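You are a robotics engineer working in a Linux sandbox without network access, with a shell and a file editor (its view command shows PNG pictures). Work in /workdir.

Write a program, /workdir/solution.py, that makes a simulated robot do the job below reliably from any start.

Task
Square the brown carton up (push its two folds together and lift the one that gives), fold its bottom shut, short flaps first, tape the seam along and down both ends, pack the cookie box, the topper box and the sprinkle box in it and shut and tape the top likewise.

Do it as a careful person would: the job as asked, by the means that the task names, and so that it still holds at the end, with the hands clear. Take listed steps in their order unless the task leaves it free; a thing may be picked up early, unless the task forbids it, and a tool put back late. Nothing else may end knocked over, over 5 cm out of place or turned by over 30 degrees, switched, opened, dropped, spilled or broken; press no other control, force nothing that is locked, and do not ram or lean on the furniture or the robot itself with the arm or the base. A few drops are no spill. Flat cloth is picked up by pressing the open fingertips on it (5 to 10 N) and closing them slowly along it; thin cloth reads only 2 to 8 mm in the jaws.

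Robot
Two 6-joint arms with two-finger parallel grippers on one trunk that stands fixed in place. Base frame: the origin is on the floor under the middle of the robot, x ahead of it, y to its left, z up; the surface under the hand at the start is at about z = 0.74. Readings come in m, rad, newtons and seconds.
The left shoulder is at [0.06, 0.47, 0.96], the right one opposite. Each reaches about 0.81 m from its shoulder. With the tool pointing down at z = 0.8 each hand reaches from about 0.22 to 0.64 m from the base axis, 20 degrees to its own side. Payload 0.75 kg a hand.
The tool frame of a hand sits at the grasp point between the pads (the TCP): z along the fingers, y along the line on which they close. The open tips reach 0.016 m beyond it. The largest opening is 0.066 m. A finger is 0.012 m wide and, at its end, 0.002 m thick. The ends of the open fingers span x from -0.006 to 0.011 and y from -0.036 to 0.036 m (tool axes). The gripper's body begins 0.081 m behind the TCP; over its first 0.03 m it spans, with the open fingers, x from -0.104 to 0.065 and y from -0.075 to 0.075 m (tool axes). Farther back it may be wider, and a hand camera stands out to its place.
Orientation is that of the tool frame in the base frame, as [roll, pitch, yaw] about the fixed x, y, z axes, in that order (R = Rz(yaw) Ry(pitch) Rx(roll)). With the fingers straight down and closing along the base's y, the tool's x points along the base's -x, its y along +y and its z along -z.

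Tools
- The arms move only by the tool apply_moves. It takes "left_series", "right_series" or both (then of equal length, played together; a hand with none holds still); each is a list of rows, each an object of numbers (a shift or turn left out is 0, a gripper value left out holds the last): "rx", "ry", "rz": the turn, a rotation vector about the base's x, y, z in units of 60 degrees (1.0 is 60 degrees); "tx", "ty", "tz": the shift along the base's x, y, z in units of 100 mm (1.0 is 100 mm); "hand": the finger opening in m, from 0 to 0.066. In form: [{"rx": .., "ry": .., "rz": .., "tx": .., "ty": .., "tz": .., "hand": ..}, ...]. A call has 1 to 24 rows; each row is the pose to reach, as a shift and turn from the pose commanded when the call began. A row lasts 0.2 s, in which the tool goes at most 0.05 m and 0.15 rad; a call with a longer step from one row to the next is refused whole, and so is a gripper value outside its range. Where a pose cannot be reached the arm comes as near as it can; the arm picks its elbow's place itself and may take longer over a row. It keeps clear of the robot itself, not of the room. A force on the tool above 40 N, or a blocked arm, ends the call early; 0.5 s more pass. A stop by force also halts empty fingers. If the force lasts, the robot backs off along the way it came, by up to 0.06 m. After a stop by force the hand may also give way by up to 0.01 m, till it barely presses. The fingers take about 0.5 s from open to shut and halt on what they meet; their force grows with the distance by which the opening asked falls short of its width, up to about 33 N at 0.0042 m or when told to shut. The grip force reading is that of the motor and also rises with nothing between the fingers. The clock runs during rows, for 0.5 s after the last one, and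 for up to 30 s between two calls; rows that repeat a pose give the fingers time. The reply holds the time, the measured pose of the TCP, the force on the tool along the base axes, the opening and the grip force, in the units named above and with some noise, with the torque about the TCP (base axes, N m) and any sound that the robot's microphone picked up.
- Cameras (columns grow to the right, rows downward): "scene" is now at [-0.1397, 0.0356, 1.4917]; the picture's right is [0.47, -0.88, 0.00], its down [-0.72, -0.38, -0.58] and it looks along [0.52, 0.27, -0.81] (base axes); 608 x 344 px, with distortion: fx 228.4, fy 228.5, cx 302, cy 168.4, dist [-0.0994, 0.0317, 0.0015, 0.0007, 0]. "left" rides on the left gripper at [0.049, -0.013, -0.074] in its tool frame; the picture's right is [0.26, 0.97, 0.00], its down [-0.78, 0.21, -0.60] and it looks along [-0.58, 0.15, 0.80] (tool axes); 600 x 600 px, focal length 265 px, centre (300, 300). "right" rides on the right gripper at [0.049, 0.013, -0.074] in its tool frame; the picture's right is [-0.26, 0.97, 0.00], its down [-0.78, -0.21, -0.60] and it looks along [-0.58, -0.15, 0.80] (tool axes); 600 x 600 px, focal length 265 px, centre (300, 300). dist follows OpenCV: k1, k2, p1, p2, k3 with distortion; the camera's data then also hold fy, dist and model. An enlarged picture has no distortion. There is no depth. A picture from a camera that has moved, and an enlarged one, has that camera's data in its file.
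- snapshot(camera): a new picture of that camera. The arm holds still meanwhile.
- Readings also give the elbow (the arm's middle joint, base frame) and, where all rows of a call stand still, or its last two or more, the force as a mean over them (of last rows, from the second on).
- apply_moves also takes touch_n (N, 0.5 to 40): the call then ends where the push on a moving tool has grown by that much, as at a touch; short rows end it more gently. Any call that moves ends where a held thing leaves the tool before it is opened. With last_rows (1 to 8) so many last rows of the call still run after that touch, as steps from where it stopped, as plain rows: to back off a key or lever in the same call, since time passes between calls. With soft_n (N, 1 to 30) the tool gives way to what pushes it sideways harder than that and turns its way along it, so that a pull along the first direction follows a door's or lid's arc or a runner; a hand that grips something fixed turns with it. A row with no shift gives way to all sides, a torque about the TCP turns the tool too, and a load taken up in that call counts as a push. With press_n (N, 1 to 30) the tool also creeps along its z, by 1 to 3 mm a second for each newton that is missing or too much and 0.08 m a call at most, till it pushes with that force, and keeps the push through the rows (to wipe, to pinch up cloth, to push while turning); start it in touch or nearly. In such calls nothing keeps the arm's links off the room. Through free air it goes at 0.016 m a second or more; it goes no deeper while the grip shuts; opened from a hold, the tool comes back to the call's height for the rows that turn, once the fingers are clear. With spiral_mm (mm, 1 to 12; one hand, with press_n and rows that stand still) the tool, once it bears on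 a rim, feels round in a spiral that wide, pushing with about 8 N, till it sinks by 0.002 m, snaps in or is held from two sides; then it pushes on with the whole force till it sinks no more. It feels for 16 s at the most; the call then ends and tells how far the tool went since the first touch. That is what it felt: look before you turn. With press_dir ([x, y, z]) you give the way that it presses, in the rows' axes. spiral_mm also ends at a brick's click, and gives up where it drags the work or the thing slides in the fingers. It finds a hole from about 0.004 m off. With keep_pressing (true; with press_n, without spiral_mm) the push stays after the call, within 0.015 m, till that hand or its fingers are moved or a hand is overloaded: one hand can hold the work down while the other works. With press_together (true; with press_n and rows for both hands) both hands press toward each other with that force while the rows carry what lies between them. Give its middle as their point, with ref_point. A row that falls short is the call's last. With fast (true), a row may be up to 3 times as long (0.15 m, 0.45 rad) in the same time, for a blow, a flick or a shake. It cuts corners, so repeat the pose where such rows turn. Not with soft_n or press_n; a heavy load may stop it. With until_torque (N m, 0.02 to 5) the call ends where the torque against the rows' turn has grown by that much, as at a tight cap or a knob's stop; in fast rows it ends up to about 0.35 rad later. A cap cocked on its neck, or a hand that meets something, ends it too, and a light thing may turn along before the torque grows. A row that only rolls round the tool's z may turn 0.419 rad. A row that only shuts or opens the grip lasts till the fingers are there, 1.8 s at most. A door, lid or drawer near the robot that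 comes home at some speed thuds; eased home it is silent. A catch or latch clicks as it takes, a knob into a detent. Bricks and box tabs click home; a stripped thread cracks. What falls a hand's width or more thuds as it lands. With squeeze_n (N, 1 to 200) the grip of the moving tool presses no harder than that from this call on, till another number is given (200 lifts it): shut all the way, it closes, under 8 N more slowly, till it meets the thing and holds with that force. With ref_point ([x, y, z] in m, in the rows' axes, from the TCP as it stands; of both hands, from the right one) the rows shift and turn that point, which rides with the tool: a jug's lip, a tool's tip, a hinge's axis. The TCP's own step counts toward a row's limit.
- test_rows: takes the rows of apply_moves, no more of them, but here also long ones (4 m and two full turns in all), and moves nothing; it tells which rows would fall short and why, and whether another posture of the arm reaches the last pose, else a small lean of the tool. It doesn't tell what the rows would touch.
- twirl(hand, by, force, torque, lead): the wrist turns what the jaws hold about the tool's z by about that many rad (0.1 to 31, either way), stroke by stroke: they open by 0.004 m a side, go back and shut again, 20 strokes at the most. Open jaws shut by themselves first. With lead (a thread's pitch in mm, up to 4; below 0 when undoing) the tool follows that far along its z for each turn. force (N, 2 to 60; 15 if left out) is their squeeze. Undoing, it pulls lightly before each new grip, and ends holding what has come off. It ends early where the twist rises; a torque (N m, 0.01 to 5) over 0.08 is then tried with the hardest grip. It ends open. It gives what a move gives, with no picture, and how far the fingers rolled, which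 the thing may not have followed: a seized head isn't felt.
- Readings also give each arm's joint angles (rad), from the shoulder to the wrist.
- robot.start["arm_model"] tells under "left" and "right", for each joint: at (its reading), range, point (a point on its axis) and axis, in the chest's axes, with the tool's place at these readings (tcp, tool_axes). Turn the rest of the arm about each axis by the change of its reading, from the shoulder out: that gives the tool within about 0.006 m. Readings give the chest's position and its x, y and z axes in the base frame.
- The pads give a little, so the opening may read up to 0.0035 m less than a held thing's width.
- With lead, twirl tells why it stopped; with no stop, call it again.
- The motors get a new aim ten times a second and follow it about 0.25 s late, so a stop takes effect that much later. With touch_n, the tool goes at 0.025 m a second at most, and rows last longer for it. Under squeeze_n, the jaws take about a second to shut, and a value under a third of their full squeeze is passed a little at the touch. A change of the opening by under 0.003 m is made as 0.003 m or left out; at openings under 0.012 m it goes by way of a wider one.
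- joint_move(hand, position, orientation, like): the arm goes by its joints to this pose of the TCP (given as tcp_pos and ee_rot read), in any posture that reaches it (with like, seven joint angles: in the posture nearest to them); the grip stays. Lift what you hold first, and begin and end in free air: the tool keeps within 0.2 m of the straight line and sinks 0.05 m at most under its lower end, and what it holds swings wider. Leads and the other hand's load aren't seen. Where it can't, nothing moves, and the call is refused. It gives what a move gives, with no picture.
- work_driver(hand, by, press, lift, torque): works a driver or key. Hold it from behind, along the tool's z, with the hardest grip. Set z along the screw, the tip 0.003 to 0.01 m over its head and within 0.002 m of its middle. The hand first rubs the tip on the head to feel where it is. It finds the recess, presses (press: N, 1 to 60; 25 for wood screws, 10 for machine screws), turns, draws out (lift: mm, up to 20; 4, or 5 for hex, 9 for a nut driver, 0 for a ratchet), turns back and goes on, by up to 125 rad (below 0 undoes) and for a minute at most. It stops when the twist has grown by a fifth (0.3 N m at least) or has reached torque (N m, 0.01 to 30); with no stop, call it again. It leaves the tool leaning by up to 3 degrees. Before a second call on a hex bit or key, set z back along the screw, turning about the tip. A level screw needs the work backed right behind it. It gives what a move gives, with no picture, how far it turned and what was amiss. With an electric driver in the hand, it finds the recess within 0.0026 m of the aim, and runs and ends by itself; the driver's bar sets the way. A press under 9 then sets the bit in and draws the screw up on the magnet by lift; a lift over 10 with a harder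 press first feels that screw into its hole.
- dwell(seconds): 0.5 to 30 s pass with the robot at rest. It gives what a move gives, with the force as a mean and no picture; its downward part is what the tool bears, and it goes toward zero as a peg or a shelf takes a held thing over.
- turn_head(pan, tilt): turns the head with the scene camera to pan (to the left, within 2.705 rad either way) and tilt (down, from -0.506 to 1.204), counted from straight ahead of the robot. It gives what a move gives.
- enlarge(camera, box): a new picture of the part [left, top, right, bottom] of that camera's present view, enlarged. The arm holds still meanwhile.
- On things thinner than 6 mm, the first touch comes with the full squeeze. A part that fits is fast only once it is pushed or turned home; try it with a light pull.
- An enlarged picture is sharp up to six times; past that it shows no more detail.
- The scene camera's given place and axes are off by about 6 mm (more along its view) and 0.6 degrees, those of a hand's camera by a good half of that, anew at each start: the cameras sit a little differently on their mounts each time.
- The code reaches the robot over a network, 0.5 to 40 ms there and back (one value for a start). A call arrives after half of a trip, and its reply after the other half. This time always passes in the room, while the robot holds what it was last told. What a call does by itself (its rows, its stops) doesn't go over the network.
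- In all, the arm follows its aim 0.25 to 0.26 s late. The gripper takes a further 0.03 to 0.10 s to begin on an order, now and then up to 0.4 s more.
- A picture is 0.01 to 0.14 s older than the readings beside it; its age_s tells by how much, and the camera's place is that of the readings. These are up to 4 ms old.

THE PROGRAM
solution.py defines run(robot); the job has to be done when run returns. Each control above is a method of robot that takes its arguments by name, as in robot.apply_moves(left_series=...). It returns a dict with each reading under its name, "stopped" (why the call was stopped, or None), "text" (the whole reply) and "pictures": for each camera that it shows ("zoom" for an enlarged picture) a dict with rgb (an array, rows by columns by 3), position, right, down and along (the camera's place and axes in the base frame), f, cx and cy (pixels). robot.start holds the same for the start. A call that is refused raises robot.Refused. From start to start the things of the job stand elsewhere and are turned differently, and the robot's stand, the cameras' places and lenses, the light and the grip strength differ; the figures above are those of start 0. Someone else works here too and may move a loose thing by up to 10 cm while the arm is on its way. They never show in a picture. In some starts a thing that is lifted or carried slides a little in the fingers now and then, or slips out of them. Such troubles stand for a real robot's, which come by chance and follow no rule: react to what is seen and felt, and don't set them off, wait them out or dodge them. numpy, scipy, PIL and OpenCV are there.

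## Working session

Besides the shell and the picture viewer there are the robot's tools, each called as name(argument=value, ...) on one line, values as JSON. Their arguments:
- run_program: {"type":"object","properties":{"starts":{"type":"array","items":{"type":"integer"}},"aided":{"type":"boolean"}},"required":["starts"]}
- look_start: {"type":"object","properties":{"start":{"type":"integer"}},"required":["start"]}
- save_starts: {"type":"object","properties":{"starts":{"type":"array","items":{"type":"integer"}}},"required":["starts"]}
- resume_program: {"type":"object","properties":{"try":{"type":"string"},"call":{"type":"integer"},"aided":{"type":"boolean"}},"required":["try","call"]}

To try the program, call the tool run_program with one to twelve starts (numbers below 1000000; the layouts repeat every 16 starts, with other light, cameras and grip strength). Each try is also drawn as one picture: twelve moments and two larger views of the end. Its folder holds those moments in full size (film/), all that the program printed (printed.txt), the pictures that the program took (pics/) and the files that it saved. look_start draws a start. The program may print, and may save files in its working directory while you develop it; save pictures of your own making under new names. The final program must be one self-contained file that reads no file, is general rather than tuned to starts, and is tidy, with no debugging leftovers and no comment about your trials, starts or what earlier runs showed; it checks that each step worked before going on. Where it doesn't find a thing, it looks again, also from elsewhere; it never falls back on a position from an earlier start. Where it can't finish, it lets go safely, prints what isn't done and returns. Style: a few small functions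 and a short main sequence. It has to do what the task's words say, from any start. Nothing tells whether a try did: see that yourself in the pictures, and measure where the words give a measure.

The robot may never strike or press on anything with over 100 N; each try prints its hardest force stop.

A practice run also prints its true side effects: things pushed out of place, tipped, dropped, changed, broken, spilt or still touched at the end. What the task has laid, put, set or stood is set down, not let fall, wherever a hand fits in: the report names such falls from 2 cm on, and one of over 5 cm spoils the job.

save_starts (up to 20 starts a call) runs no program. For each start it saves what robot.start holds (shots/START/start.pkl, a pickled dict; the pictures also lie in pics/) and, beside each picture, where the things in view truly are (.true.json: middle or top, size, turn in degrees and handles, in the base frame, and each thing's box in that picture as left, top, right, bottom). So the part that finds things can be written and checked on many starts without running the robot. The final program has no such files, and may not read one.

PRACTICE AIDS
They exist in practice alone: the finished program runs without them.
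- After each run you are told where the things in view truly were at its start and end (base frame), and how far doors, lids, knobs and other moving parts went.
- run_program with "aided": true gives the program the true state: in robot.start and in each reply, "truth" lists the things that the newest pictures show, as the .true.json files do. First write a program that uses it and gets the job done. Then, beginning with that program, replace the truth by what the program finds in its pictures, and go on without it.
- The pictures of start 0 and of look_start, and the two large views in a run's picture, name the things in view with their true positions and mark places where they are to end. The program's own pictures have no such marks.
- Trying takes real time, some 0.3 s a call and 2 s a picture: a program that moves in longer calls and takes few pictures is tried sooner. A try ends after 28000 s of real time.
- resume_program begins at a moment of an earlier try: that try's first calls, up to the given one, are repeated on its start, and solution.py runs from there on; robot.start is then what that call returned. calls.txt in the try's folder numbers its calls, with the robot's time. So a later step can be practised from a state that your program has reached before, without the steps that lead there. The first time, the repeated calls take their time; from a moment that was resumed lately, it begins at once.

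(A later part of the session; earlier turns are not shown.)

run_program(starts=[22,24,26,31,32,33,34,35,36,37,39,43], aided=true)

```text
start 22: the program ran to its end; ended at 647 s after 346 calls; force stops 1, the hardest at 40 N; side effects: order carton right is still touched; picture: runs/062_start22/film.png
truly, at the start (base frame, m): cookie box middle [0.72, 0.322, 0.759], turned -143.0 degrees; brown carton inside top [0.422, 0.075, 0.818], turned -98.0 degrees; topper box middle [0.686, 0.15, 0.757], turned 50.0 degrees; sprinkle box middle [0.633, -0.189, 0.758], turned 139.0 degrees; brown carton left bottom flap middle [0.387, 0.115, 0.748], turned to 0.0 degrees (shut 90.0, open 0.0); brown carton front bottom flap middle [0.378, 0.081, 0.742], turned to 0.0 degrees (shut 90.0, open 0.0); brown carton left wall middle [0.468, 0.104, 0.748], turned to 2.0 degrees (shut 90.0, open 0.0); brown carton back bottom flap middle [0.358, -0.067, 0.751], turned to 0.0 degrees (shut 90.0, open 0.0); brown carton back wall middle [0.443, -0.079, 0.751], turned to 178.0 degrees (shut 90.0, open 0.0); brown carton left top flap middle [0.55, 0.093, 0.748], turned to 0.0 degrees (shut 90.0, open 0.0); brown carton front top flap middle [0.549, 0.058, 0.742], turned to 0.0 degrees (shut 90.0, open 0.0); brown carton back top flap middle [0.529, -0.091, 0.751], turned to 0.0 degrees (shut 90.0, open 0.0); red tape gun middle [0.532, -0.335, 0.769], turned 8.0 degrees
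truly, at the end (base frame, m): brown carton middle [0.294, 0.035, 0.79], turned 179.0 degrees; cookie box middle [0.246, 0.121, 0.755], turned 90.0 degrees; brown carton inside top [0.305, 0.111, 0.75], turned 179.0 degrees; topper box middle [0.314, 0.12, 0.766], turned -90.0 degrees; sprinkle box middle [0.247, 0.105, 0.793], turned -91.0 degrees; brown carton back top flap middle [0.282, 0.217, 0.863], turned to -49.2 degrees (shut 90.0, open 0.0); small dropper bottle middle [0.408, -0.529, 0.773], turned -115.0 degrees; brown carton back wall middle [0.298, 0.188, 0.791], turned to 90.3 degrees (shut 90.0, open 0.0); brown carton left top flap middle [0.376, 0.109, 0.891], turned to 18.0 degrees (shut 90.0, open 0.0); small dropper bottle middle [0.448, -0.571, 0.773], turned -90.0 degrees; small dropper bottle middle [0.408, -0.613, 0.773], turned -65.0 degrees; brown carton right top flap middle [0.204, 0.114, 0.836], turned to 58.5 degrees (shut 90.0, open 0.0); red tape gun middle [0.532, -0.339, 0.769], turned 6.0 degrees; brown carton left wall middle [0.405, 0.109, 0.816], turned to 89.7 degrees (shut 90.0, open 0.0); brown carton back bottom flap middle [0.307, 0.15, 0.744], turned to 89.9 degrees (shut 90.0, open 0.0); small dropper bottle middle [0.448, -0.655, 0.773], turned -115.0 degrees
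truly, parts that move: brown carton left bottom flap turns from 90 (shut) to 0 (open) degrees: 0 at the start, -1.1 to 154.9 on the way, 89.7 at the end; brown carton front bottom flap turns from 90 (shut) to 0 (open) degrees: 0 at the start, -1.3 to 90.5 on the way, 90 at the end; brown carton left wall turns from 90 (shut) to 0 (open) degrees: 2 at the start, 2 to 135 on the way, 89.7 at the end; brown carton back bottom flap turns from 90 (shut) to 0 (open) degrees: 0 at the start, 0 to 90.6 on the way, 89.9 at the end; brown carton back wall turns from 90 (shut) to 0 (open) degrees: 178 at the start, 45 to 178 on the way, 90.3 at the end; brown carton left top flap turns from 90 (shut) to 0 (open) degrees: 0 at the start, -33.3 to 41.4 on the way, 18 at the end; brown carton front top flap turns from 90 (shut) to 0 (open) degrees: 0 at the start, -92.4 to 3.4 on the way, -48.9 at the end; brown carton back top flap turns from 90 (shut) to 0 (open) degrees: 0 at the start, -92 to 3.3 on the way, -49.2 at the end
Trouble: a short flap does not go down
Trouble: a hand does not reach its place
Trouble: a hand does not reach its place
Trouble: a hand does not reach its place
Trouble: a hand does not reach its place
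FAILED shut2 Trouble('gave up') ['g:9'] rt 1629

start 24: the program ran to its end; ended at 588 s after 342 calls; force stops 0; side effects: none; picture: runs/062_start24/film.png
truly, at the start (base frame, m): cookie box middle [0.437, 0.342, 0.759], turned 0.0 degrees; brown carton inside top [0.381, 0.14, 0.818], turned -90.0 degrees; topper box middle [0.613, 0.227, 0.757], turned -118.0 degrees; sprinkle box middle [0.621, -0.114, 0.758], turned -77.0 degrees; brown carton back bottom flap middle [0.337, -0.01, 0.751], turned to 0.0 degrees (shut 90.0, open 0.0); brown carton back wall middle [0.423, -0.01, 0.751], turned to 178.0 degrees (shut 90.0, open 0.0); brown carton back top flap middle [0.509, -0.01, 0.751], turned to 0.0 degrees (shut 90.0, open 0.0); brown carton front bottom flap middle [0.337, 0.14, 0.742], turned to 0.0 degrees (shut 90.0, open 0.0); brown carton left bottom flap middle [0.34, 0.175, 0.748], turned to 0.0 degrees (shut 90.0, open 0.0); brown carton left wall middle [0.423, 0.175, 0.748], turned to 2.0 degrees (shut 90.0, open 0.0); brown carton left top flap middle [0.505, 0.175, 0.748], turned to 0.0 degrees (shut 90.0, open 0.0); red tape gun middle [0.452, -0.321, 0.769], turned 10.0 degrees
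truly, at the end (base frame, m): brown carton middle [0.369, -0.051, 0.79], turned 162.0 degrees; cookie box middle [0.347, 0.043, 0.766], turned -109.0 degrees; brown carton inside top [0.393, 0.022, 0.748], turned 162.0 degrees; topper box middle [0.417, 0.019, 0.763], turned 72.0 degrees; sprinkle box middle [0.355, 0.035, 0.803], turned -107.0 degrees; small dropper bottle middle [0.358, -0.529, 0.773], turned -115.0 degrees; red tape gun middle [0.454, -0.325, 0.769], turned 10.0 degrees; small dropper bottle middle [0.398, -0.571, 0.773], turned -90.0 degrees; small dropper bottle middle [0.358, -0.613, 0.773], turned -65.0 degrees; brown carton back top flap middle [0.43, 0.121, 0.863], turned to -48.6 degrees (shut 90.0, open 0.0); brown carton front top flap middle [0.361, -0.078, 0.864], turned to -48.1 degrees (shut 90.0, open 0.0); small dropper bottle middle [0.398, -0.655, 0.773], turned -115.0 degrees; brown carton right top flap middle [0.29, 0.056, 0.872], turned to 1.3 degrees (shut 90.0, open 0.0); small dropper bottle middle [0.358, -0.697, 0.773], turned -90.0 degrees; brown carton back wall middle [0.421, 0.094, 0.79], turned to 88.6 degrees (shut 90.0, open 0.0); colour holder middle [0.468, -0.655, 0.753], turned -90.0 degrees
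truly, parts that move: brown carton back bottom flap turns from 90 (shut) to 0 (open) degrees: 0 at the start, 0 to 90.6 on the way, 90.3 at the end; brown carton back wall turns from 90 (shut) to 0 (open) degrees: 178 at the start, 45 to 178 on the way, 88.6 at the end; brown carton back top flap turns from 90 (shut) to 0 (open) degrees: 0 at the start, -91 to 3.9 on the way, -48.6 at the end; brown carton front bottom flap turns from 90 (shut) to 0 (open) degrees: 0 at the start, -1.2 to 90.5 on the way, 90.2 at the end; brown carton left bottom flap turns from 90 (shut) to 0 (open) degrees: 0 at the start, 0 to 155.7 on the way, 90 at the end; brown carton left wall turns from 90 (shut) to 0 (open) degrees: 2 at the start, 2 to 135 on the way, 91.4 at the end; brown carton left top flap turns from 90 (shut) to 0 (open) degrees: 0 at the start, 0 to 1.6 on the way, 1.6 at the end; brown carton front top flap turns from 90 (shut) to 0 (open) degrees: 0 at the start, -90.1 to 2.7 on the way, -48.1 at the end
Trouble: a hand does not reach its place
Trouble: a hand does not reach its place
Trouble: a hand does not reach its place
Trouble: a hand does not reach its place
Trouble: a hand does not reach its place
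FAILED shut2 Trouble('gave up') ['g:9'] rt 1511

start 26: the program ran to its end; ended at 734 s after 420 calls; force stops 0; side effects: none; picture: runs/062_start26/film.png
truly, at the start (base frame, m): brown carton middle [0.392, 0.167, 0.742], turned 1.0 degrees; cookie box middle [0.547, 0.383, 0.759], turned -126.0 degrees; brown carton inside top [0.392, 0.125, 0.818], turned 1.0 degrees; topper box middle [0.391, 0.394, 0.757], turned -60.0 degrees; sprinkle box middle [0.551, -0.141, 0.758], turned 77.0 degrees; brown carton left top flap middle [0.356, 0.249, 0.748], turned to 0.0 degrees (shut 90.0, open 0.0); brown carton front top flap middle [0.391, 0.253, 0.742], turned to 0.0 degrees (shut 90.0, open 0.0); brown carton left wall middle [0.356, 0.167, 0.748], turned to 2.0 degrees (shut 90.0, open 0.0); brown carton back top flap middle [0.541, 0.255, 0.751], turned to 0.0 degrees (shut 90.0, open 0.0); brown carton left bottom flap middle [0.357, 0.084, 0.748], turned to 0.0 degrees (shut 90.0, open 0.0); brown carton front bottom flap middle [0.392, 0.081, 0.742], turned to 0.1 degrees (shut 90.0, open 0.0); brown carton back wall middle [0.541, 0.169, 0.751], turned to 178.0 degrees (shut 90.0, open 0.0); brown carton back bottom flap middle [0.542, 0.082, 0.751], turned to 0.0 degrees (shut 90.0, open 0.0); red tape gun middle [0.445, -0.318, 0.769], turned 0.0 degrees
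truly, at the end (base frame, m): brown carton middle [0.459, -0.128, 0.79], turned 138.0 degrees; cookie box middle [0.478, -0.026, 0.766], turned 48.0 degrees; topper box middle [0.527, -0.079, 0.763], turned -133.0 degrees; small dropper bottle middle [0.358, -0.529, 0.773], turned -115.0 degrees; red tape gun middle [0.441, -0.321, 0.769], turned 1.0 degrees; small dropper bottle middle [0.398, -0.571, 0.773], turned -90.0 degrees; small dropper bottle middle [0.358, -0.613, 0.773], turned -65.0 degrees; small dropper bottle middle [0.398, -0.655, 0.773], turned -115.0 degrees; small dropper bottle middle [0.358, -0.697, 0.773], turned -90.0 degrees; brown carton front top flap middle [0.485, -0.1, 0.838], turned to 90.2 degrees (shut 90.0, open 0.0); colour holder middle [0.468, -0.655, 0.753], turned -90.0 degrees; small dropper bottle middle [0.398, -0.739, 0.773], turned -65.0 degrees; brown carton left top flap middle [0.566, -0.121, 0.833], turned to 91.2 degrees (shut 90.0, open 0.0)
truly, parts that move: brown carton left top flap turns from 90 (shut) to 0 (open) degrees: 0 at the start, 0 to 151.6 on the way, 91.2 at the end; brown carton front top flap turns from 90 (shut) to 0 (open) degrees: 0 at the start, -91.9 to 90.5 on the way, 90.2 at the end; brown carton left wall turns from 90 (shut) to 0 (open) degrees: 2 at the start, 2 to 135 on the way, 90 at the end; brown carton back top flap turns from 90 (shut) to 0 (open) degrees: 0 at the start, -90.1 to 90.3 on the way, 90.3 at the end; brown carton left bottom flap turns from 90 (shut) to 0 (open) degrees: 0 at the start, -0.7 to 155.5 on the way, 89.7 at the end; brown carton front bottom flap turns from 90 (shut) to 0 (open) degrees: 0.1 at the start, -1.1 to 90.6 on the way, 90 at the end; brown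 carton back wall turns from 90 (shut) to 0 (open) degrees: 178 at the start, 45 to 178 on the way, 90 at the end; brown carton back bottom flap turns from 90 (shut) to 0 (open) degrees: 0 at the start, 0 to 90.6 on the way, 90 at the end
stop before end call 420 rt 1955

start 31: the program ran to its end; ended at 748 s after 420 calls; force stops 0; side effects: none; picture: runs/062_start31/film.png
truly, at the start (base frame, m): brown carton middle [0.443, 0.106, 0.742], turned -83.0 degrees; cookie box middle [0.398, 0.35, 0.759], turned 34.0 degrees; brown carton inside top [0.402, 0.101, 0.818], turned -83.0 degrees; topper box middle [0.6, 0.415, 0.757], turned 54.0 degrees; sprinkle box middle [0.66, -0.223, 0.758], turned 99.0 degrees; brown carton back bottom flap middle [0.376, -0.053, 0.751], turned to 0.0 degrees (shut 90.0, open 0.0); brown carton back wall middle [0.462, -0.043, 0.751], turned to 178.0 degrees (shut 90.0, open 0.0); brown carton front bottom flap middle [0.358, 0.095, 0.742], turned to 0.0 degrees (shut 90.0, open 0.0); brown carton left bottom flap middle [0.357, 0.131, 0.748], turned to 0.0 degrees (shut 90.0, open 0.0); brown carton left wall middle [0.439, 0.141, 0.748], turned to 2.0 degrees (shut 90.0, open 0.0); brown carton back top flap middle [0.548, -0.032, 0.751], turned to 0.0 degrees (shut 90.0, open 0.0); brown carton front top flap middle [0.529, 0.117, 0.742], turned to 0.0 degrees (shut 90.0, open 0.0); brown carton left top flap middle [0.521, 0.151, 0.748], turned to 0.0 degrees (shut 90.0, open 0.0); red tape gun middle [0.451, -0.331, 0.769], turned 11.0 degrees; carton leaflet middle [0.758, 0.076, 0.873], turned -78.0 degrees
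truly, at the end (base frame, m): brown carton middle [0.451, -0.117, 0.79], turned 140.0 degrees; cookie box middle [0.464, -0.02, 0.766], turned -131.0 degrees; topper box middle [0.517, -0.068, 0.762], turned -131.0 degrees; small dropper bottle middle [0.358, -0.529, 0.773], turned -115.0 degrees; small dropper bottle middle [0.398, -0.571, 0.773], turned -90.0 degrees; red tape gun middle [0.459, -0.33, 0.769], turned 10.0 degrees; small dropper bottle middle [0.358, -0.613, 0.773], turned -65.0 degrees; small dropper bottle middle [0.398, -0.655, 0.773], turned -115.0 degrees; small dropper bottle middle [0.358, -0.697, 0.773], turned -90.0 degrees; brown carton front top flap middle [0.476, -0.088, 0.838], turned to 89.8 degrees (shut 90.0, open 0.0); colour holder middle [0.468, -0.655, 0.753], turned -90.0 degrees; small dropper bottle middle [0.398, -0.739, 0.773], turned -65.0 degrees; brown carton left top flap middle [0.559, -0.107, 0.834], turned to 90.5 degrees (shut 90.0, open 0.0)
truly, parts that move: brown carton back bottom flap turns from 90 (shut) to 0 (open) degrees: 0 at the start, 0 to 90.6 on the way, 90 at the end; brown carton back wall turns from 90 (shut) to 0 (open) degrees: 178 at the start, 45 to 178 on the way, 88.8 at the end; brown carton front bottom flap turns from 90 (shut) to 0 (open) degrees: 0 at the start, -1 to 90.5 on the way, 90 at the end; brown carton left bottom flap turns from 90 (shut) to 0 (open) degrees: 0 at the start, -0.8 to 155.4 on the way, 89.7 at the end; brown carton left wall turns from 90 (shut) to 0 (open) degrees: 2 at the start, 2 to 135 on the way, 91.2 at the end; brown carton back top flap turns from 90 (shut) to 0 (open) degrees: 0 at the start, -91.9 to 90.3 on the way, 90.3 at the end; brown carton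 front top flap turns from 90 (shut) to 0 (open) degrees: 0 at the start, -90.3 to 90.4 on the way, 89.8 at the end; brown carton left top flap turns from 90 (shut) to 0 (open) degrees: 0 at the start, 0 to 150.6 on the way, 90.5 at the end
stop before end call 420 rt 2099

start 32: the program ran to its end; ended at 795 s after 445 calls; force stops 0; side effects: none; picture: runs/062_start32/film.png
truly, at the start (base frame, m): brown carton middle [0.351, 0.137, 0.742], turned -71.0 degrees; cookie box middle [0.591, 0.168, 0.759], turned 154.0 degrees; brown carton inside top [0.312, 0.124, 0.818], turned -71.0 degrees; topper box middle [0.59, 0.387, 0.757], turned -179.0 degrees; sprinkle box middle [0.588, -0.133, 0.758], turned 13.0 degrees; brown carton back bottom flap middle [0.319, -0.032, 0.751], turned to 0.0 degrees (shut 90.0, open 0.0); brown carton back wall middle [0.4, -0.004, 0.751], turned to 178.0 degrees (shut 90.0, open 0.0); brown carton front bottom flap middle [0.27, 0.109, 0.742], turned to 0.0 degrees (shut 90.0, open 0.0); brown carton left bottom flap middle [0.262, 0.144, 0.748], turned to 0.0 degrees (shut 90.0, open 0.0); brown carton back top flap middle [0.482, 0.024, 0.751], turned to 0.0 degrees (shut 90.0, open 0.0); brown carton left top flap middle [0.418, 0.197, 0.748], turned to 0.0 degrees (shut 90.0, open 0.0); brown carton left wall middle [0.34, 0.171, 0.748], turned to 2.0 degrees (shut 90.0, open 0.0); brown carton front top flap middle [0.433, 0.165, 0.742], turned to 0.0 degrees (shut 90.0, open 0.0); red tape gun middle [0.468, -0.302, 0.769], turned 20.0 degrees
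truly, at the end (base frame, m): brown carton middle [0.459, -0.114, 0.79], turned 140.0 degrees; cookie box middle [0.467, -0.022, 0.766], turned 49.0 degrees; topper box middle [0.52, -0.068, 0.763], turned 49.0 degrees; small dropper bottle middle [0.308, -0.529, 0.773], turned -115.0 degrees; small dropper bottle middle [0.348, -0.571, 0.773], turned -90.0 degrees; small dropper bottle middle [0.308, -0.613, 0.773], turned -65.0 degrees; red tape gun middle [0.466, -0.307, 0.769], turned 19.0 degrees; small dropper bottle middle [0.348, -0.655, 0.773], turned -115.0 degrees; colour holder middle [0.418, -0.655, 0.753], turned -90.0 degrees; small dropper bottle middle [0.308, -0.697, 0.773], turned -90.0 degrees; brown carton front top flap middle [0.483, -0.085, 0.838], turned to 89.3 degrees (shut 90.0, open 0.0); small dropper bottle middle [0.348, -0.739, 0.773], turned -65.0 degrees; brown carton left top flap middle [0.565, -0.102, 0.833], turned to 91.1 degrees (shut 90.0, open 0.0)
truly, parts that move: brown carton back bottom flap turns from 90 (shut) to 0 (open) degrees: 0 at the start, -1.4 to 90.6 on the way, 90 at the end; brown carton back wall turns from 90 (shut) to 0 (open) degrees: 178 at the start, 45 to 178 on the way, 89.4 at the end; brown carton front bottom flap turns from 90 (shut) to 0 (open) degrees: 0 at the start, -1.3 to 90.5 on the way, 90 at the end; brown carton left bottom flap turns from 90 (shut) to 0 (open) degrees: 0 at the start, -0.2 to 155.6 on the way, 89.7 at the end; brown carton back top flap turns from 90 (shut) to 0 (open) degrees: 0 at the start, -90.5 to 90.3 on the way, 90.3 at the end; brown carton left top flap turns from 90 (shut) to 0 (open) degrees: 0 at the start, 0 to 151.5 on the way, 91.1 at the end; brown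 carton left wall turns from 90 (shut) to 0 (open) degrees: 2 at the start, 2 to 135 on the way, 90.6 at the end; brown carton front top flap turns from 90 (shut) to 0 (open) degrees: 0 at the start, -92 to 90.4 on the way, 89.3 at the end
Not done: the tape does not look whole on the near end
stop before end call 445 rt 2121

start 33: the program ran to its end; ended at 970 s after 568 calls; force stops 0; side effects: none; picture: runs/062_start33/film.png
truly, at the start (base frame, m): brown carton middle [0.411, 0.215, 0.742], turned -117.0 degrees; cookie box middle [0.343, 0.423, 0.759], turned 58.0 degrees; brown carton inside top [0.373, 0.234, 0.818], turned -117.0 degrees; topper box middle [0.607, 0.373, 0.757], turned -74.0 degrees; sprinkle box middle [0.494, -0.097, 0.758], turned 51.0 degrees; brown carton back wall middle [0.343, 0.082, 0.751], turned to 178.0 degrees (shut 90.0, open 0.0); brown carton back bottom flap middle [0.266, 0.121, 0.751], turned to 0.0 degrees (shut 90.0, open 0.0); brown carton back top flap middle [0.42, 0.042, 0.751], turned to 0.0 degrees (shut 90.0, open 0.0); brown carton front bottom flap middle [0.334, 0.254, 0.742], turned to 0.0 degrees (shut 90.0, open 0.0); brown carton left wall middle [0.427, 0.246, 0.748], turned to 2.0 degrees (shut 90.0, open 0.0); brown carton left bottom flap middle [0.353, 0.284, 0.748], turned to 0.0 degrees (shut 90.0, open 0.0); brown carton left top flap middle [0.5, 0.209, 0.748], turned to 0.0 degrees (shut 90.0, open 0.0); red tape gun middle [0.466, -0.264, 0.769], turned 9.0 degrees
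truly, at the end (base frame, m): brown carton middle [0.456, -0.114, 0.79], turned 139.0 degrees; cookie box middle [0.469, -0.018, 0.766], turned -132.0 degrees; topper box middle [0.52, -0.066, 0.762], turned -133.0 degrees; small dropper bottle middle [0.308, -0.479, 0.773], turned -115.0 degrees; small dropper bottle middle [0.348, -0.521, 0.773], turned -90.0 degrees; small dropper bottle middle [0.308, -0.563, 0.773], turned -65.0 degrees; small dropper bottle middle [0.348, -0.605, 0.773], turned -115.0 degrees; red tape gun middle [0.466, -0.274, 0.769], turned 7.0 degrees; small dropper bottle middle [0.308, -0.647, 0.773], turned -90.0 degrees; colour holder middle [0.418, -0.605, 0.753], turned -90.0 degrees; small dropper bottle middle [0.348, -0.689, 0.773], turned -65.0 degrees; brown carton front top flap middle [0.482, -0.085, 0.838], turned to 90.2 degrees (shut 90.0, open 0.0); small dropper bottle middle [0.308, -0.731, 0.773], turned -115.0 degrees; brown carton left top flap middle [0.564, -0.106, 0.834], turned to 90.8 degrees (shut 90.0, open 0.0)
truly, parts that move: brown carton back wall turns from 90 (shut) to 0 (open) degrees: 178 at the start, 45 to 178 on the way, 88.9 at the end; brown carton back bottom flap turns from 90 (shut) to 0 (open) degrees: 0 at the start, 0 to 90.5 on the way, 90 at the end; brown carton back top flap turns from 90 (shut) to 0 (open) degrees: 0 at the start, -93 to 90.3 on the way, 90.3 at the end; brown carton front bottom flap turns from 90 (shut) to 0 (open) degrees: 0 at the start, -1.5 to 90.5 on the way, 90 at the end; brown carton left wall turns from 90 (shut) to 0 (open) degrees: 2 at the start, 2 to 135 on the way, 91.1 at the end; brown carton left bottom flap turns from 90 (shut) to 0 (open) degrees: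 0 at the start, -1.1 to 155.3 on the way, 89.7 at the end; brown carton left top flap turns from 90 (shut) to 0 (open) degrees: 0 at the start, 0 to 151 on the way, 90.8 at the end; brown carton right top flap turns from 90 (shut) to 0 (open) degrees: -0 at the start, -0 to 98.8 on the way, 90 at the end
Trouble: the tape does not stick
Trouble: the tape does not stick
stop before end call 568 rt 2785

start 34: the program ran to its end; ended at 356 s after 213 calls; force stops 0; side effects: none; picture: runs/062_start34/film.png
truly, at the start (base frame, m): cookie box middle [0.42, 0.376, 0.759], turned -104.0 degrees; brown carton inside top [0.41, 0.152, 0.818], turned -96.0 degrees; topper box middle [0.707, 0.406, 0.757], turned 92.0 degrees; sprinkle box middle [0.695, -0.282, 0.758], turned 101.0 degrees; brown carton back bottom flap middle [0.35, 0.008, 0.751], turned to 0.0 degrees (shut 90.0, open 0.0); brown carton back wall middle [0.436, -0.002, 0.751], turned to 178.0 degrees (shut 90.0, open 0.0); brown carton back top flap middle [0.521, -0.011, 0.751], turned to 0.0 degrees (shut 90.0, open 0.0); brown carton front bottom flap middle [0.366, 0.157, 0.742], turned to 0.0 degrees (shut 90.0, open 0.0); brown carton left bottom flap middle [0.374, 0.191, 0.748], turned to 0.0 degrees (shut 90.0, open 0.0); brown carton left wall middle [0.456, 0.182, 0.748], turned to 2.0 degrees (shut 90.0, open 0.0); red tape gun middle [0.448, -0.284, 0.769], turned 10.0 degrees; brown carton left top flap middle [0.538, 0.173, 0.748], turned to 0.0 degrees (shut 90.0, open 0.0)
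truly, at the end (base frame, m): brown carton middle [0.353, -0.059, 0.864], turned -27.0 degrees; cookie box middle [0.503, 0.373, 0.759], turned -102.0 degrees; brown carton inside top [0.388, 0.009, 0.906], turned -27.0 degrees; topper box middle [0.619, 0.404, 0.757], turned 90.0 degrees; sprinkle box middle [0.619, -0.401, 0.758], turned 95.0 degrees; small dropper bottle middle [0.358, -0.529, 0.773], turned -115.0 degrees; small dropper bottle middle [0.398, -0.571, 0.773], turned -90.0 degrees; small dropper bottle middle [0.358, -0.613, 0.773], turned -65.0 degrees; small dropper bottle middle [0.398, -0.655, 0.773], turned -115.0 degrees; brown carton left bottom flap middle [0.322, 0.043, 0.905], turned to 94.8 degrees (shut 90.0, open 0.0); brown carton left wall middle [0.288, 0.06, 0.864], turned to 90.5 degrees (shut 90.0, open 0.0); brown carton back wall middle [0.422, 0.078, 0.864], turned to 89.5 degrees (shut 90.0, open 0.0); brown carton back bottom flap middle [0.404, 0.044, 0.912], turned to 90.6 degrees (shut 90.0, open 0.0); small dropper bottle middle [0.358, -0.697, 0.773], turned -90.0 degrees; brown carton front bottom flap middle [0.371, -0.025, 0.912], turned to 90.5 degrees (shut 90.0, open 0.0); colour holder middle [0.468, -0.655, 0.753], turned -90.0 degrees
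truly, parts that move: brown carton back bottom flap turns from 90 (shut) to 0 (open) degrees: 0 at the start, 0 to 90.6 on the way, 90.6 at the end; brown carton back wall turns from 90 (shut) to 0 (open) degrees: 178 at the start, 45 to 178 on the way, 89.5 at the end; brown carton back top flap turns from 90 (shut) to 0 (open) degrees: 0 at the start, -1.2 to 3.3 on the way, 1.3 at the end; brown carton front bottom flap turns from 90 (shut) to 0 (open) degrees: 0 at the start, -0.8 to 90.5 on the way, 90.5 at the end; brown carton left bottom flap turns from 90 (shut) to 0 (open) degrees: 0 at the start, -0.9 to 154.9 on the way, 94.8 at the end; brown carton left wall turns from 90 (shut) to 0 (open) degrees: 2 at the start, 2 to 135 on the way, 90.5 at the end; brown carton left top flap turns from 90 (shut) to 0 (open) degrees: 0 at the start, 0 to 0 on the way, -0 at the end; brown carton front top flap turns from 90 (shut) to 0 (open) degrees: 0 at the start, -2.2 to 3 on the way, 0 at the end
Trouble: a hand does not reach its place
Trouble: a hand does not reach its place
Trouble: a hand does not reach its place
Trouble: a hand does not reach its place
Trouble: a hand does not reach its place
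FAILED gun Trouble('gave up') ['g:9'] rt 921

start 35: the program ran to its end; ended at 791 s after 419 calls; force stops 0; side effects: none; picture: runs/062_start35/film.png
truly, at the start (base frame, m): brown carton middle [0.387, 0.044, 0.742], turned -95.0 degrees; cookie box middle [0.31, 0.327, 0.759], turned -99.0 degrees; brown carton inside top [0.345, 0.048, 0.818], turned -95.0 degrees; topper box middle [0.507, 0.229, 0.757], turned 64.0 degrees; sprinkle box middle [0.57, -0.108, 0.758], turned 128.0 degrees; brown carton back wall middle [0.374, -0.105, 0.751], turned to 178.0 degrees (shut 90.0, open 0.0); brown carton back bottom flap middle [0.288, -0.098, 0.751], turned to 0.0 degrees (shut 90.0, open 0.0); brown carton front bottom flap middle [0.301, 0.052, 0.742], turned to 0.0 degrees (shut 90.0, open 0.0); brown carton back top flap middle [0.46, -0.113, 0.751], turned to 0.0 degrees (shut 90.0, open 0.0); brown carton left wall middle [0.39, 0.079, 0.748], turned to 2.0 degrees (shut 90.0, open 0.0); brown carton left bottom flap middle [0.308, 0.086, 0.748], turned to 0.0 degrees (shut 90.0, open 0.0); brown carton front top flap middle [0.473, 0.037, 0.742], turned to 0.0 degrees (shut 90.0, open 0.0); brown carton left top flap middle [0.473, 0.072, 0.748], turned to 0.0 degrees (shut 90.0, open 0.0); red tape gun middle [0.42, -0.284, 0.769], turned -1.0 degrees; carton leaflet middle [0.74, 0.124, 0.873], turned -91.0 degrees
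truly, at the end (base frame, m): brown carton middle [0.452, -0.125, 0.79], turned 133.0 degrees; cookie box middle [0.471, -0.028, 0.766], turned -137.0 degrees; topper box middle [0.519, -0.082, 0.762], turned -138.0 degrees; small dropper bottle middle [0.308, -0.529, 0.773], turned -115.0 degrees; small dropper bottle middle [0.348, -0.571, 0.773], turned -90.0 degrees; red tape gun middle [0.423, -0.295, 0.769], turned 1.0 degrees; small dropper bottle middle [0.308, -0.613, 0.773], turned -65.0 degrees; small dropper bottle middle [0.348, -0.655, 0.773], turned -115.0 degrees; small dropper bottle middle [0.308, -0.697, 0.773], turned -90.0 degrees; colour holder middle [0.418, -0.655, 0.753], turned -90.0 degrees; brown carton front top flap middle [0.48, -0.099, 0.84], turned to 86.8 degrees (shut 90.0, open 0.0); brown carton left top flap middle [0.557, -0.127, 0.833], turned to 91.9 degrees (shut 90.0, open 0.0); small dropper bottle middle [0.348, -0.739, 0.773], turned -65.0 degrees
truly, parts that move: brown carton back wall turns from 90 (shut) to 0 (open) degrees: 178 at the start, 45 to 178 on the way, 90.9 at the end; brown carton back bottom flap turns from 90 (shut) to 0 (open) degrees: 0 at the start, -0.7 to 90.6 on the way, 90 at the end; brown carton front bottom flap turns from 90 (shut) to 0 (open) degrees: 0 at the start, -0.7 to 90.5 on the way, 90 at the end; brown carton back top flap turns from 90 (shut) to 0 (open) degrees: 0 at the start, -91.9 to 90.3 on the way, 87.5 at the end; brown carton left wall turns from 90 (shut) to 0 (open) degrees: 2 at the start, 2 to 135 on the way, 89.1 at the end; brown carton left bottom flap turns from 90 (shut) to 0 (open) degrees: 0 at the start, -1.3 to 155.2 on the way, 89.7 at the end; brown carton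 front top flap turns from 90 (shut) to 0 (open) degrees: 0 at the start, -90.3 to 90.4 on the way, 86.8 at the end; brown carton left top flap turns from 90 (shut) to 0 (open) degrees: 0 at the start, 0 to 152.8 on the way, 91.9 at the end
Trouble: stopped in row 8 (right hand): the held thing left the tool; the commanded pose is now the measured o
stop before end call 419 rt 2194

start 36: the program ran to its end; ended at 732 s after 436 calls; force stops 0; side effects: none; picture: runs/062_start36/film.png
truly, at the start (base frame, m): brown carton middle [0.365, 0.117, 0.742], turned -62.0 degrees; cookie box middle [0.338, 0.437, 0.759], turned -24.0 degrees; brown carton inside top [0.328, 0.097, 0.818], turned -62.0 degrees; topper box middle [0.596, 0.212, 0.757], turned -17.0 degrees; sprinkle box middle [0.576, -0.162, 0.758], turned 56.0 degrees; brown carton back bottom flap middle [0.36, -0.056, 0.751], turned to 0.0 degrees (shut 90.0, open 0.0); brown carton front bottom flap middle [0.289, 0.076, 0.742], turned to 0.0 degrees (shut 90.0, open 0.0); brown carton left bottom flap middle [0.276, 0.109, 0.748], turned to 0.0 degrees (shut 90.0, open 0.0); brown carton back wall middle [0.436, -0.015, 0.751], turned to 178.0 degrees (shut 90.0, open 0.0); brown carton left wall middle [0.349, 0.148, 0.748], turned to 2.0 degrees (shut 90.0, open 0.0); brown carton left top flap middle [0.421, 0.187, 0.748], turned to 0.0 degrees (shut 90.0, open 0.0); brown carton back top flap middle [0.512, 0.026, 0.751], turned to 0.0 degrees (shut 90.0, open 0.0); brown carton front top flap middle [0.441, 0.158, 0.742], turned to 0.0 degrees (shut 90.0, open 0.0); red tape gun middle [0.43, -0.326, 0.769], turned 14.0 degrees
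truly, at the end (base frame, m): brown carton middle [0.452, -0.12, 0.79], turned 138.0 degrees; cookie box middle [0.466, -0.027, 0.766], turned -132.0 degrees; topper box middle [0.516, -0.076, 0.763], turned -134.0 degrees; small dropper bottle middle [0.308, -0.529, 0.773], turned -115.0 degrees; small dropper bottle middle [0.348, -0.571, 0.773], turned -90.0 degrees; red tape gun middle [0.432, -0.328, 0.769], turned 13.0 degrees; small dropper bottle middle [0.308, -0.613, 0.773], turned -65.0 degrees; small dropper bottle middle [0.348, -0.655, 0.773], turned -115.0 degrees; colour holder middle [0.418, -0.655, 0.753], turned -90.0 degrees; small dropper bottle middle [0.308, -0.697, 0.773], turned -90.0 degrees; brown carton front top flap middle [0.477, -0.091, 0.838], turned to 89.5 degrees (shut 90.0, open 0.0); small dropper bottle middle [0.348, -0.739, 0.773], turned -65.0 degrees; brown carton left top flap middle [0.558, -0.112, 0.833], turned to 91.9 degrees (shut 90.0, open 0.0)
truly, parts that move: brown carton back bottom flap turns from 90 (shut) to 0 (open) degrees: 0 at the start, 0 to 90.6 on the way, 90 at the end; brown carton front bottom flap turns from 90 (shut) to 0 (open) degrees: 0 at the start, -1.2 to 90.6 on the way, 90 at the end; brown carton left bottom flap turns from 90 (shut) to 0 (open) degrees: 0 at the start, -2 to 155 on the way, 89.7 at the end; brown carton back wall turns from 90 (shut) to 0 (open) degrees: 178 at the start, 45 to 178 on the way, 90.4 at the end; brown carton left wall turns from 90 (shut) to 0 (open) degrees: 2 at the start, 2 to 135 on the way, 89.6 at the end; brown carton left top flap turns from 90 (shut) to 0 (open) degrees: 0 at the start, 0 to 152.8 on the way, 91.9 at the end; brown carton back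 top flap turns from 90 (shut) to 0 (open) degrees: 0 at the start, -90.4 to 90.3 on the way, 90.1 at the end; brown carton front top flap turns from 90 (shut) to 0 (open) degrees: 0 at the start, -88.5 to 90.4 on the way, 89.5 at the end
Trouble: the carton did not open
Trouble: the carton did not open
Trouble: the carton did not open
stop before end call 436 rt 2070

start 37: the program ran to its end; ended at 791 s after 474 calls; force stops 0; side effects: none; picture: runs/062_start37/film.png
truly, at the start (base frame, m): brown carton middle [0.426, 0.137, 0.742], turned -83.0 degrees; cookie box middle [0.296, 0.398, 0.759], turned -134.0 degrees; brown carton inside top [0.384, 0.132, 0.818], turned -83.0 degrees; topper box middle [0.541, 0.361, 0.757], turned -118.0 degrees; sprinkle box middle [0.625, -0.099, 0.758], turned 102.0 degrees; brown carton back bottom flap middle [0.359, -0.022, 0.751], turned to 0.0 degrees (shut 90.0, open 0.0); brown carton back wall middle [0.444, -0.012, 0.751], turned to 178.0 degrees (shut 90.0, open 0.0); brown carton front bottom flap middle [0.34, 0.126, 0.742], turned to 0.0 degrees (shut 90.0, open 0.0); brown carton back top flap middle [0.53, -0.001, 0.751], turned to 0.0 degrees (shut 90.0, open 0.0); brown carton left bottom flap middle [0.34, 0.162, 0.748], turned to 0.0 degrees (shut 90.0, open 0.0); brown carton left wall middle [0.422, 0.172, 0.748], turned to 2.0 degrees (shut 90.0, open 0.0); brown carton front top flap middle [0.512, 0.147, 0.742], turned to 0.0 degrees (shut 90.0, open 0.0); brown carton left top flap middle [0.504, 0.182, 0.748], turned to 0.0 degrees (shut 90.0, open 0.0); red tape gun middle [0.463, -0.319, 0.769], turned 2.0 degrees
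truly, at the end (base frame, m): brown carton middle [0.449, -0.131, 0.79], turned 140.0 degrees; cookie box middle [0.459, -0.039, 0.766], turned 50.0 degrees; topper box middle [0.515, -0.081, 0.763], turned 50.0 degrees; small dropper bottle middle [0.308, -0.529, 0.773], turned -115.0 degrees; small dropper bottle middle [0.348, -0.571, 0.773], turned -90.0 degrees; red tape gun middle [0.459, -0.325, 0.769], turned 2.0 degrees; small dropper bottle middle [0.308, -0.613, 0.773], turned -65.0 degrees; small dropper bottle middle [0.348, -0.655, 0.773], turned -115.0 degrees; small dropper bottle middle [0.308, -0.697, 0.773], turned -90.0 degrees; colour holder middle [0.418, -0.655, 0.753], turned -90.0 degrees; brown carton front top flap middle [0.473, -0.102, 0.838], turned to 90.1 degrees (shut 90.0, open 0.0); small dropper bottle middle [0.348, -0.739, 0.773], turned -65.0 degrees; brown carton left top flap middle [0.554, -0.12, 0.833], turned to 91.5 degrees (shut 90.0, open 0.0)
truly, parts that move: brown carton back bottom flap turns from 90 (shut) to 0 (open) degrees: 0 at the start, 0 to 90.6 on the way, 90 at the end; brown carton back wall turns from 90 (shut) to 0 (open) degrees: 178 at the start, 45 to 178 on the way, 90.5 at the end; brown carton front bottom flap turns from 90 (shut) to 0 (open) degrees: 0 at the start, -2 to 90.6 on the way, 90 at the end; brown carton back top flap turns from 90 (shut) to 0 (open) degrees: 0 at the start, -89.8 to 90.3 on the way, 90.3 at the end; brown carton left bottom flap turns from 90 (shut) to 0 (open) degrees: 0 at the start, -1.6 to 155.3 on the way, 89.7 at the end; brown carton left wall turns from 90 (shut) to 0 (open) degrees: 2 at the start, 2 to 135 on the way, 89.5 at the end; brown carton front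 top flap turns from 90 (shut) to 0 (open) degrees: 0 at the start, -89.7 to 90.4 on the way, 90.1 at the end; brown carton left top flap turns from 90 (shut) to 0 (open) degrees: 0 at the start, -0.3 to 152.2 on the way, 91.5 at the end
Trouble: the tape does not stick
Trouble: the roller has left the face of the carton
stop before end call 474 rt 2243

start 39: the program ran to its end; ended at 564 s after 260 calls; force stops 0; side effects: none; picture: runs/062_start39/film.png
truly, at the start (base frame, m): brown carton middle [0.419, 0.026, 0.742], turned -107.0 degrees; cookie box middle [0.391, 0.32, 0.759], turned -148.0 degrees; brown carton inside top [0.379, 0.038, 0.818], turned -107.0 degrees; topper box middle [0.512, 0.263, 0.757], turned 104.0 degrees; sprinkle box middle [0.634, -0.058, 0.758], turned -57.0 degrees; brown carton back wall middle [0.375, -0.118, 0.751], turned to 178.0 degrees (shut 90.0, open 0.0); brown carton back bottom flap middle [0.293, -0.092, 0.751], turned to 0.0 degrees (shut 90.0, open 0.0); brown carton back top flap middle [0.458, -0.143, 0.751], turned to 0.0 degrees (shut 90.0, open 0.0); brown carton front bottom flap middle [0.337, 0.051, 0.742], turned to 0.0 degrees (shut 90.0, open 0.0); brown carton left wall middle [0.43, 0.059, 0.748], turned to 2.0 degrees (shut 90.0, open 0.0); brown carton left bottom flap middle [0.351, 0.083, 0.748], turned to 0.0 degrees (shut 90.0, open 0.0); brown carton front top flap middle [0.502, 0.0, 0.742], turned to 0.0 degrees (shut 90.0, open 0.0); brown carton left top flap middle [0.508, 0.035, 0.748], turned to 0.0 degrees (shut 90.0, open 0.0); red tape gun middle [0.545, -0.271, 0.769], turned 27.0 degrees
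truly, at the end (base frame, m): brown carton middle [0.31, -0.13, 0.791], turned 156.0 degrees; cookie box middle [0.341, 0.455, 0.759], turned -127.0 degrees; brown carton inside top [0.341, -0.06, 0.749], turned 156.0 degrees; topper box middle [0.519, 0.332, 0.757], turned 106.0 degrees; sprinkle box middle [0.561, -0.142, 0.758], turned -94.0 degrees; small dropper bottle middle [0.358, -0.529, 0.773], turned -115.0 degrees; brown carton front top flap middle [0.307, -0.138, 0.876], turned to -15.2 degrees (shut 90.0, open 0.0); small dropper bottle middle [0.398, -0.571, 0.773], turned -90.0 degrees; small dropper bottle middle [0.358, -0.613, 0.773], turned -65.0 degrees; brown carton left top flap middle [0.443, -0.103, 0.873], turned to 3.2 degrees (shut 90.0, open 0.0); small dropper bottle middle [0.398, -0.655, 0.773], turned -115.0 degrees; red tape gun middle [0.544, -0.271, 0.769], turned 24.0 degrees; small dropper bottle middle [0.358, -0.697, 0.773], turned -90.0 degrees; brown carton left wall middle [0.445, -0.105, 0.791], turned to 90.5 degrees (shut 90.0, open 0.0); colour holder middle [0.468, -0.655, 0.753], turned -90.0 degrees; brown carton back top flap middle [0.384, 0.033, 0.867], turned to -39.5 degrees (shut 90.0, open 0.0)
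truly, parts that move: brown carton back wall turns from 90 (shut) to 0 (open) degrees: 178 at the start, 45 to 178 on the way, 89.5 at the end; brown carton back bottom flap turns from 90 (shut) to 0 (open) degrees: 0 at the start, 0 to 90.6 on the way, 90.2 at the end; brown carton back top flap turns from 90 (shut) to 0 (open) degrees: 0 at the start, -39.6 to 2.2 on the way, -39.5 at the end; brown carton front bottom flap turns from 90 (shut) to 0 (open) degrees: 0 at the start, -0.7 to 90.4 on the way, 89.4 at the end; brown carton left wall turns from 90 (shut) to 0 (open) degrees: 2 at the start, 2 to 135 on the way, 90.5 at the end; brown carton left bottom flap turns from 90 (shut) to 0 (open) degrees: 0 at the start, -3.6 to 154.8 on the way, 89.9 at the end; brown carton front top flap turns from 90 (shut) to 0 (open) degrees: 0 at the start, -19.8 to 3.9 on the way, -15.2 at the end; brown carton left top flap turns from 90 (shut) to 0 (open) degrees: 0 at the start, 0 to 3.2 on the way, 3.2 at the end
Trouble: a long flap does not stay out
Trouble: the long flap is not between the fingers
Trouble: a long flap does not stay out
Trouble: a long flap does not stay out
Trouble: a long flap does not stay out
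FAILED splay Trouble('gave up') ['g:9'] rt 1379

start 43: the program ran to its end; ended at 866 s after 523 calls; force stops 0; side effects: none; picture: runs/062_start43/film.png
truly, at the start (base frame, m): brown carton middle [0.423, 0.14, 0.742], turned -90.0 degrees; cookie box middle [0.619, 0.215, 0.759], turned -132.0 degrees; brown carton inside top [0.381, 0.14, 0.818], turned -90.0 degrees; topper box middle [0.625, 0.426, 0.757], turned 88.0 degrees; sprinkle box middle [0.505, -0.179, 0.758], turned 169.0 degrees; brown carton back bottom flap middle [0.337, -0.01, 0.751], turned to 0.0 degrees (shut 90.0, open 0.0); brown carton back wall middle [0.423, -0.01, 0.751], turned to 178.0 degrees (shut 90.0, open 0.0); brown carton back top flap middle [0.509, -0.01, 0.751], turned to 0.0 degrees (shut 90.0, open 0.0); brown carton left wall middle [0.423, 0.175, 0.748], turned to 2.0 degrees (shut 90.0, open 0.0); brown carton left bottom flap middle [0.341, 0.175, 0.748], turned to 0.0 degrees (shut 90.0, open 0.0); brown carton left top flap middle [0.505, 0.175, 0.748], turned to 0.0 degrees (shut 90.0, open 0.0); brown carton front bottom flap middle [0.337, 0.14, 0.742], turned to 0.0 degrees (shut 90.0, open 0.0); brown carton front top flap middle [0.509, 0.14, 0.742], turned to 0.0 degrees (shut 90.0, open 0.0); red tape gun middle [0.452, -0.321, 0.769], turned 10.0 degrees
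truly, at the end (base frame, m): brown carton middle [0.462, -0.108, 0.79], turned 142.0 degrees; cookie box middle [0.47, -0.015, 0.766], turned -128.0 degrees; topper box middle [0.525, -0.057, 0.763], turned 52.0 degrees; small dropper bottle middle [0.358, -0.529, 0.773], turned -115.0 degrees; red tape gun middle [0.447, -0.323, 0.769], turned 9.0 degrees; small dropper bottle middle [0.398, -0.571, 0.773], turned -90.0 degrees; small dropper bottle middle [0.358, -0.613, 0.773], turned -65.0 degrees; small dropper bottle middle [0.398, -0.655, 0.773], turned -115.0 degrees; small dropper bottle middle [0.358, -0.697, 0.773], turned -90.0 degrees; colour holder middle [0.468, -0.655, 0.753], turned -90.0 degrees; brown carton front top flap middle [0.486, -0.078, 0.839], turned to 89.2 degrees (shut 90.0, open 0.0); small dropper bottle middle [0.398, -0.739, 0.773], turned -65.0 degrees
truly, parts that move: brown carton back bottom flap turns from 90 (shut) to 0 (open) degrees: 0 at the start, -0.6 to 90.6 on the way, 90 at the end; brown carton back wall turns from 90 (shut) to 0 (open) degrees: 178 at the start, 46.4 to 178 on the way, 90 at the end; brown carton back top flap turns from 90 (shut) to 0 (open) degrees: 0 at the start, -91.1 to 90.3 on the way, 90.3 at the end; brown carton left wall turns from 90 (shut) to 0 (open) degrees: 2 at the start, 2 to 133.6 on the way, 90 at the end; brown carton left bottom flap turns from 90 (shut) to 0 (open) degrees: 0 at the start, -0.6 to 155.6 on the way, 89.7 at the end; brown carton left top flap turns from 90 (shut) to 0 (open) degrees: 0 at the start, 0 to 151.1 on the way, 90.7 at the end; brown carton front bottom flap turns from 90 (shut) to 0 (open) degrees: 0 at the start, -0.8 to 90.6 on the way, 90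 at the end; brown carton front top flap turns from 90 (shut) to 0 (open) degrees: 0 at the start, -88.2 to 90.4 on the way, 89.2 at the end
Trouble: the tape does not stick
Not done: the tape does not look whole on the near end
stop before end call 523 rt 2534
```

```bash
cd /workdir; python dev/w1.py '062_*'; for s in 26 31 32 33 35 36 37 43; do echo -n "$s: "; grep -h "see.*tape" runs/062_start$s/log.txt | sed 's/.*tape[@a-z]* //' | awk '{gsub(/[][]/,""); if(NF>8){m=999;for(i=1;i<=NF;i++)if($i<m){m=$i;k=i}; printf "S%d@%d ",m,k} else printf "[%s] ",$0}'; echo; done
```

```text
26: [13 13 12 13] S16@1 [9 10 9 10] [11 10 11 12] S16@1 [12 12 12 11] 
31: [13 12 13 13] S15@18 [12 13 11 -1] [12 13 12 12] S15@16 [12 11 12 11] [12 13 13 13] S15@2 [13 13 12 13] 
32: [14 13 14 14] S15@7 [18 17 17 17] [14 14 14 13] S15@19 [14 14 0 -1] [14 14 14 14] S15@2 [14 14 3 0] [15 14 14 14] S15@3 [12 14 3 1] 
33: [11 11 11 12] S14@3 [12 10 9 9] [12 12 13 14] S0@5 [0 4 12 12] [13 13 13 14] S14@1 [12 12 11 12] 
35: [14 14 15 15] S15@7 [13 12 12 13] [13 13 12 13] S16@1 [11 10 3 -1] [13 13 13 13] S16@2 [11 11 10 10] 
36: [13 14 13 13] S16@2 [17 16 16 15] [12 12 13 13] S16@1 [12 13 13 13] 
37: [13 13 13 13] S16@2 [13 13 13 13] [13 13 13 13] S16@1 [13 13 13 13] 
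43: [12 12 11 11] S16@2 [11 11 11 10] [12 12 12 12] S16@2 [0 0 0 0] [12 11 11 12] S16@1 [13 13 4 0] [11 12 12 13] S16@1 [13 13 4 0] 
```

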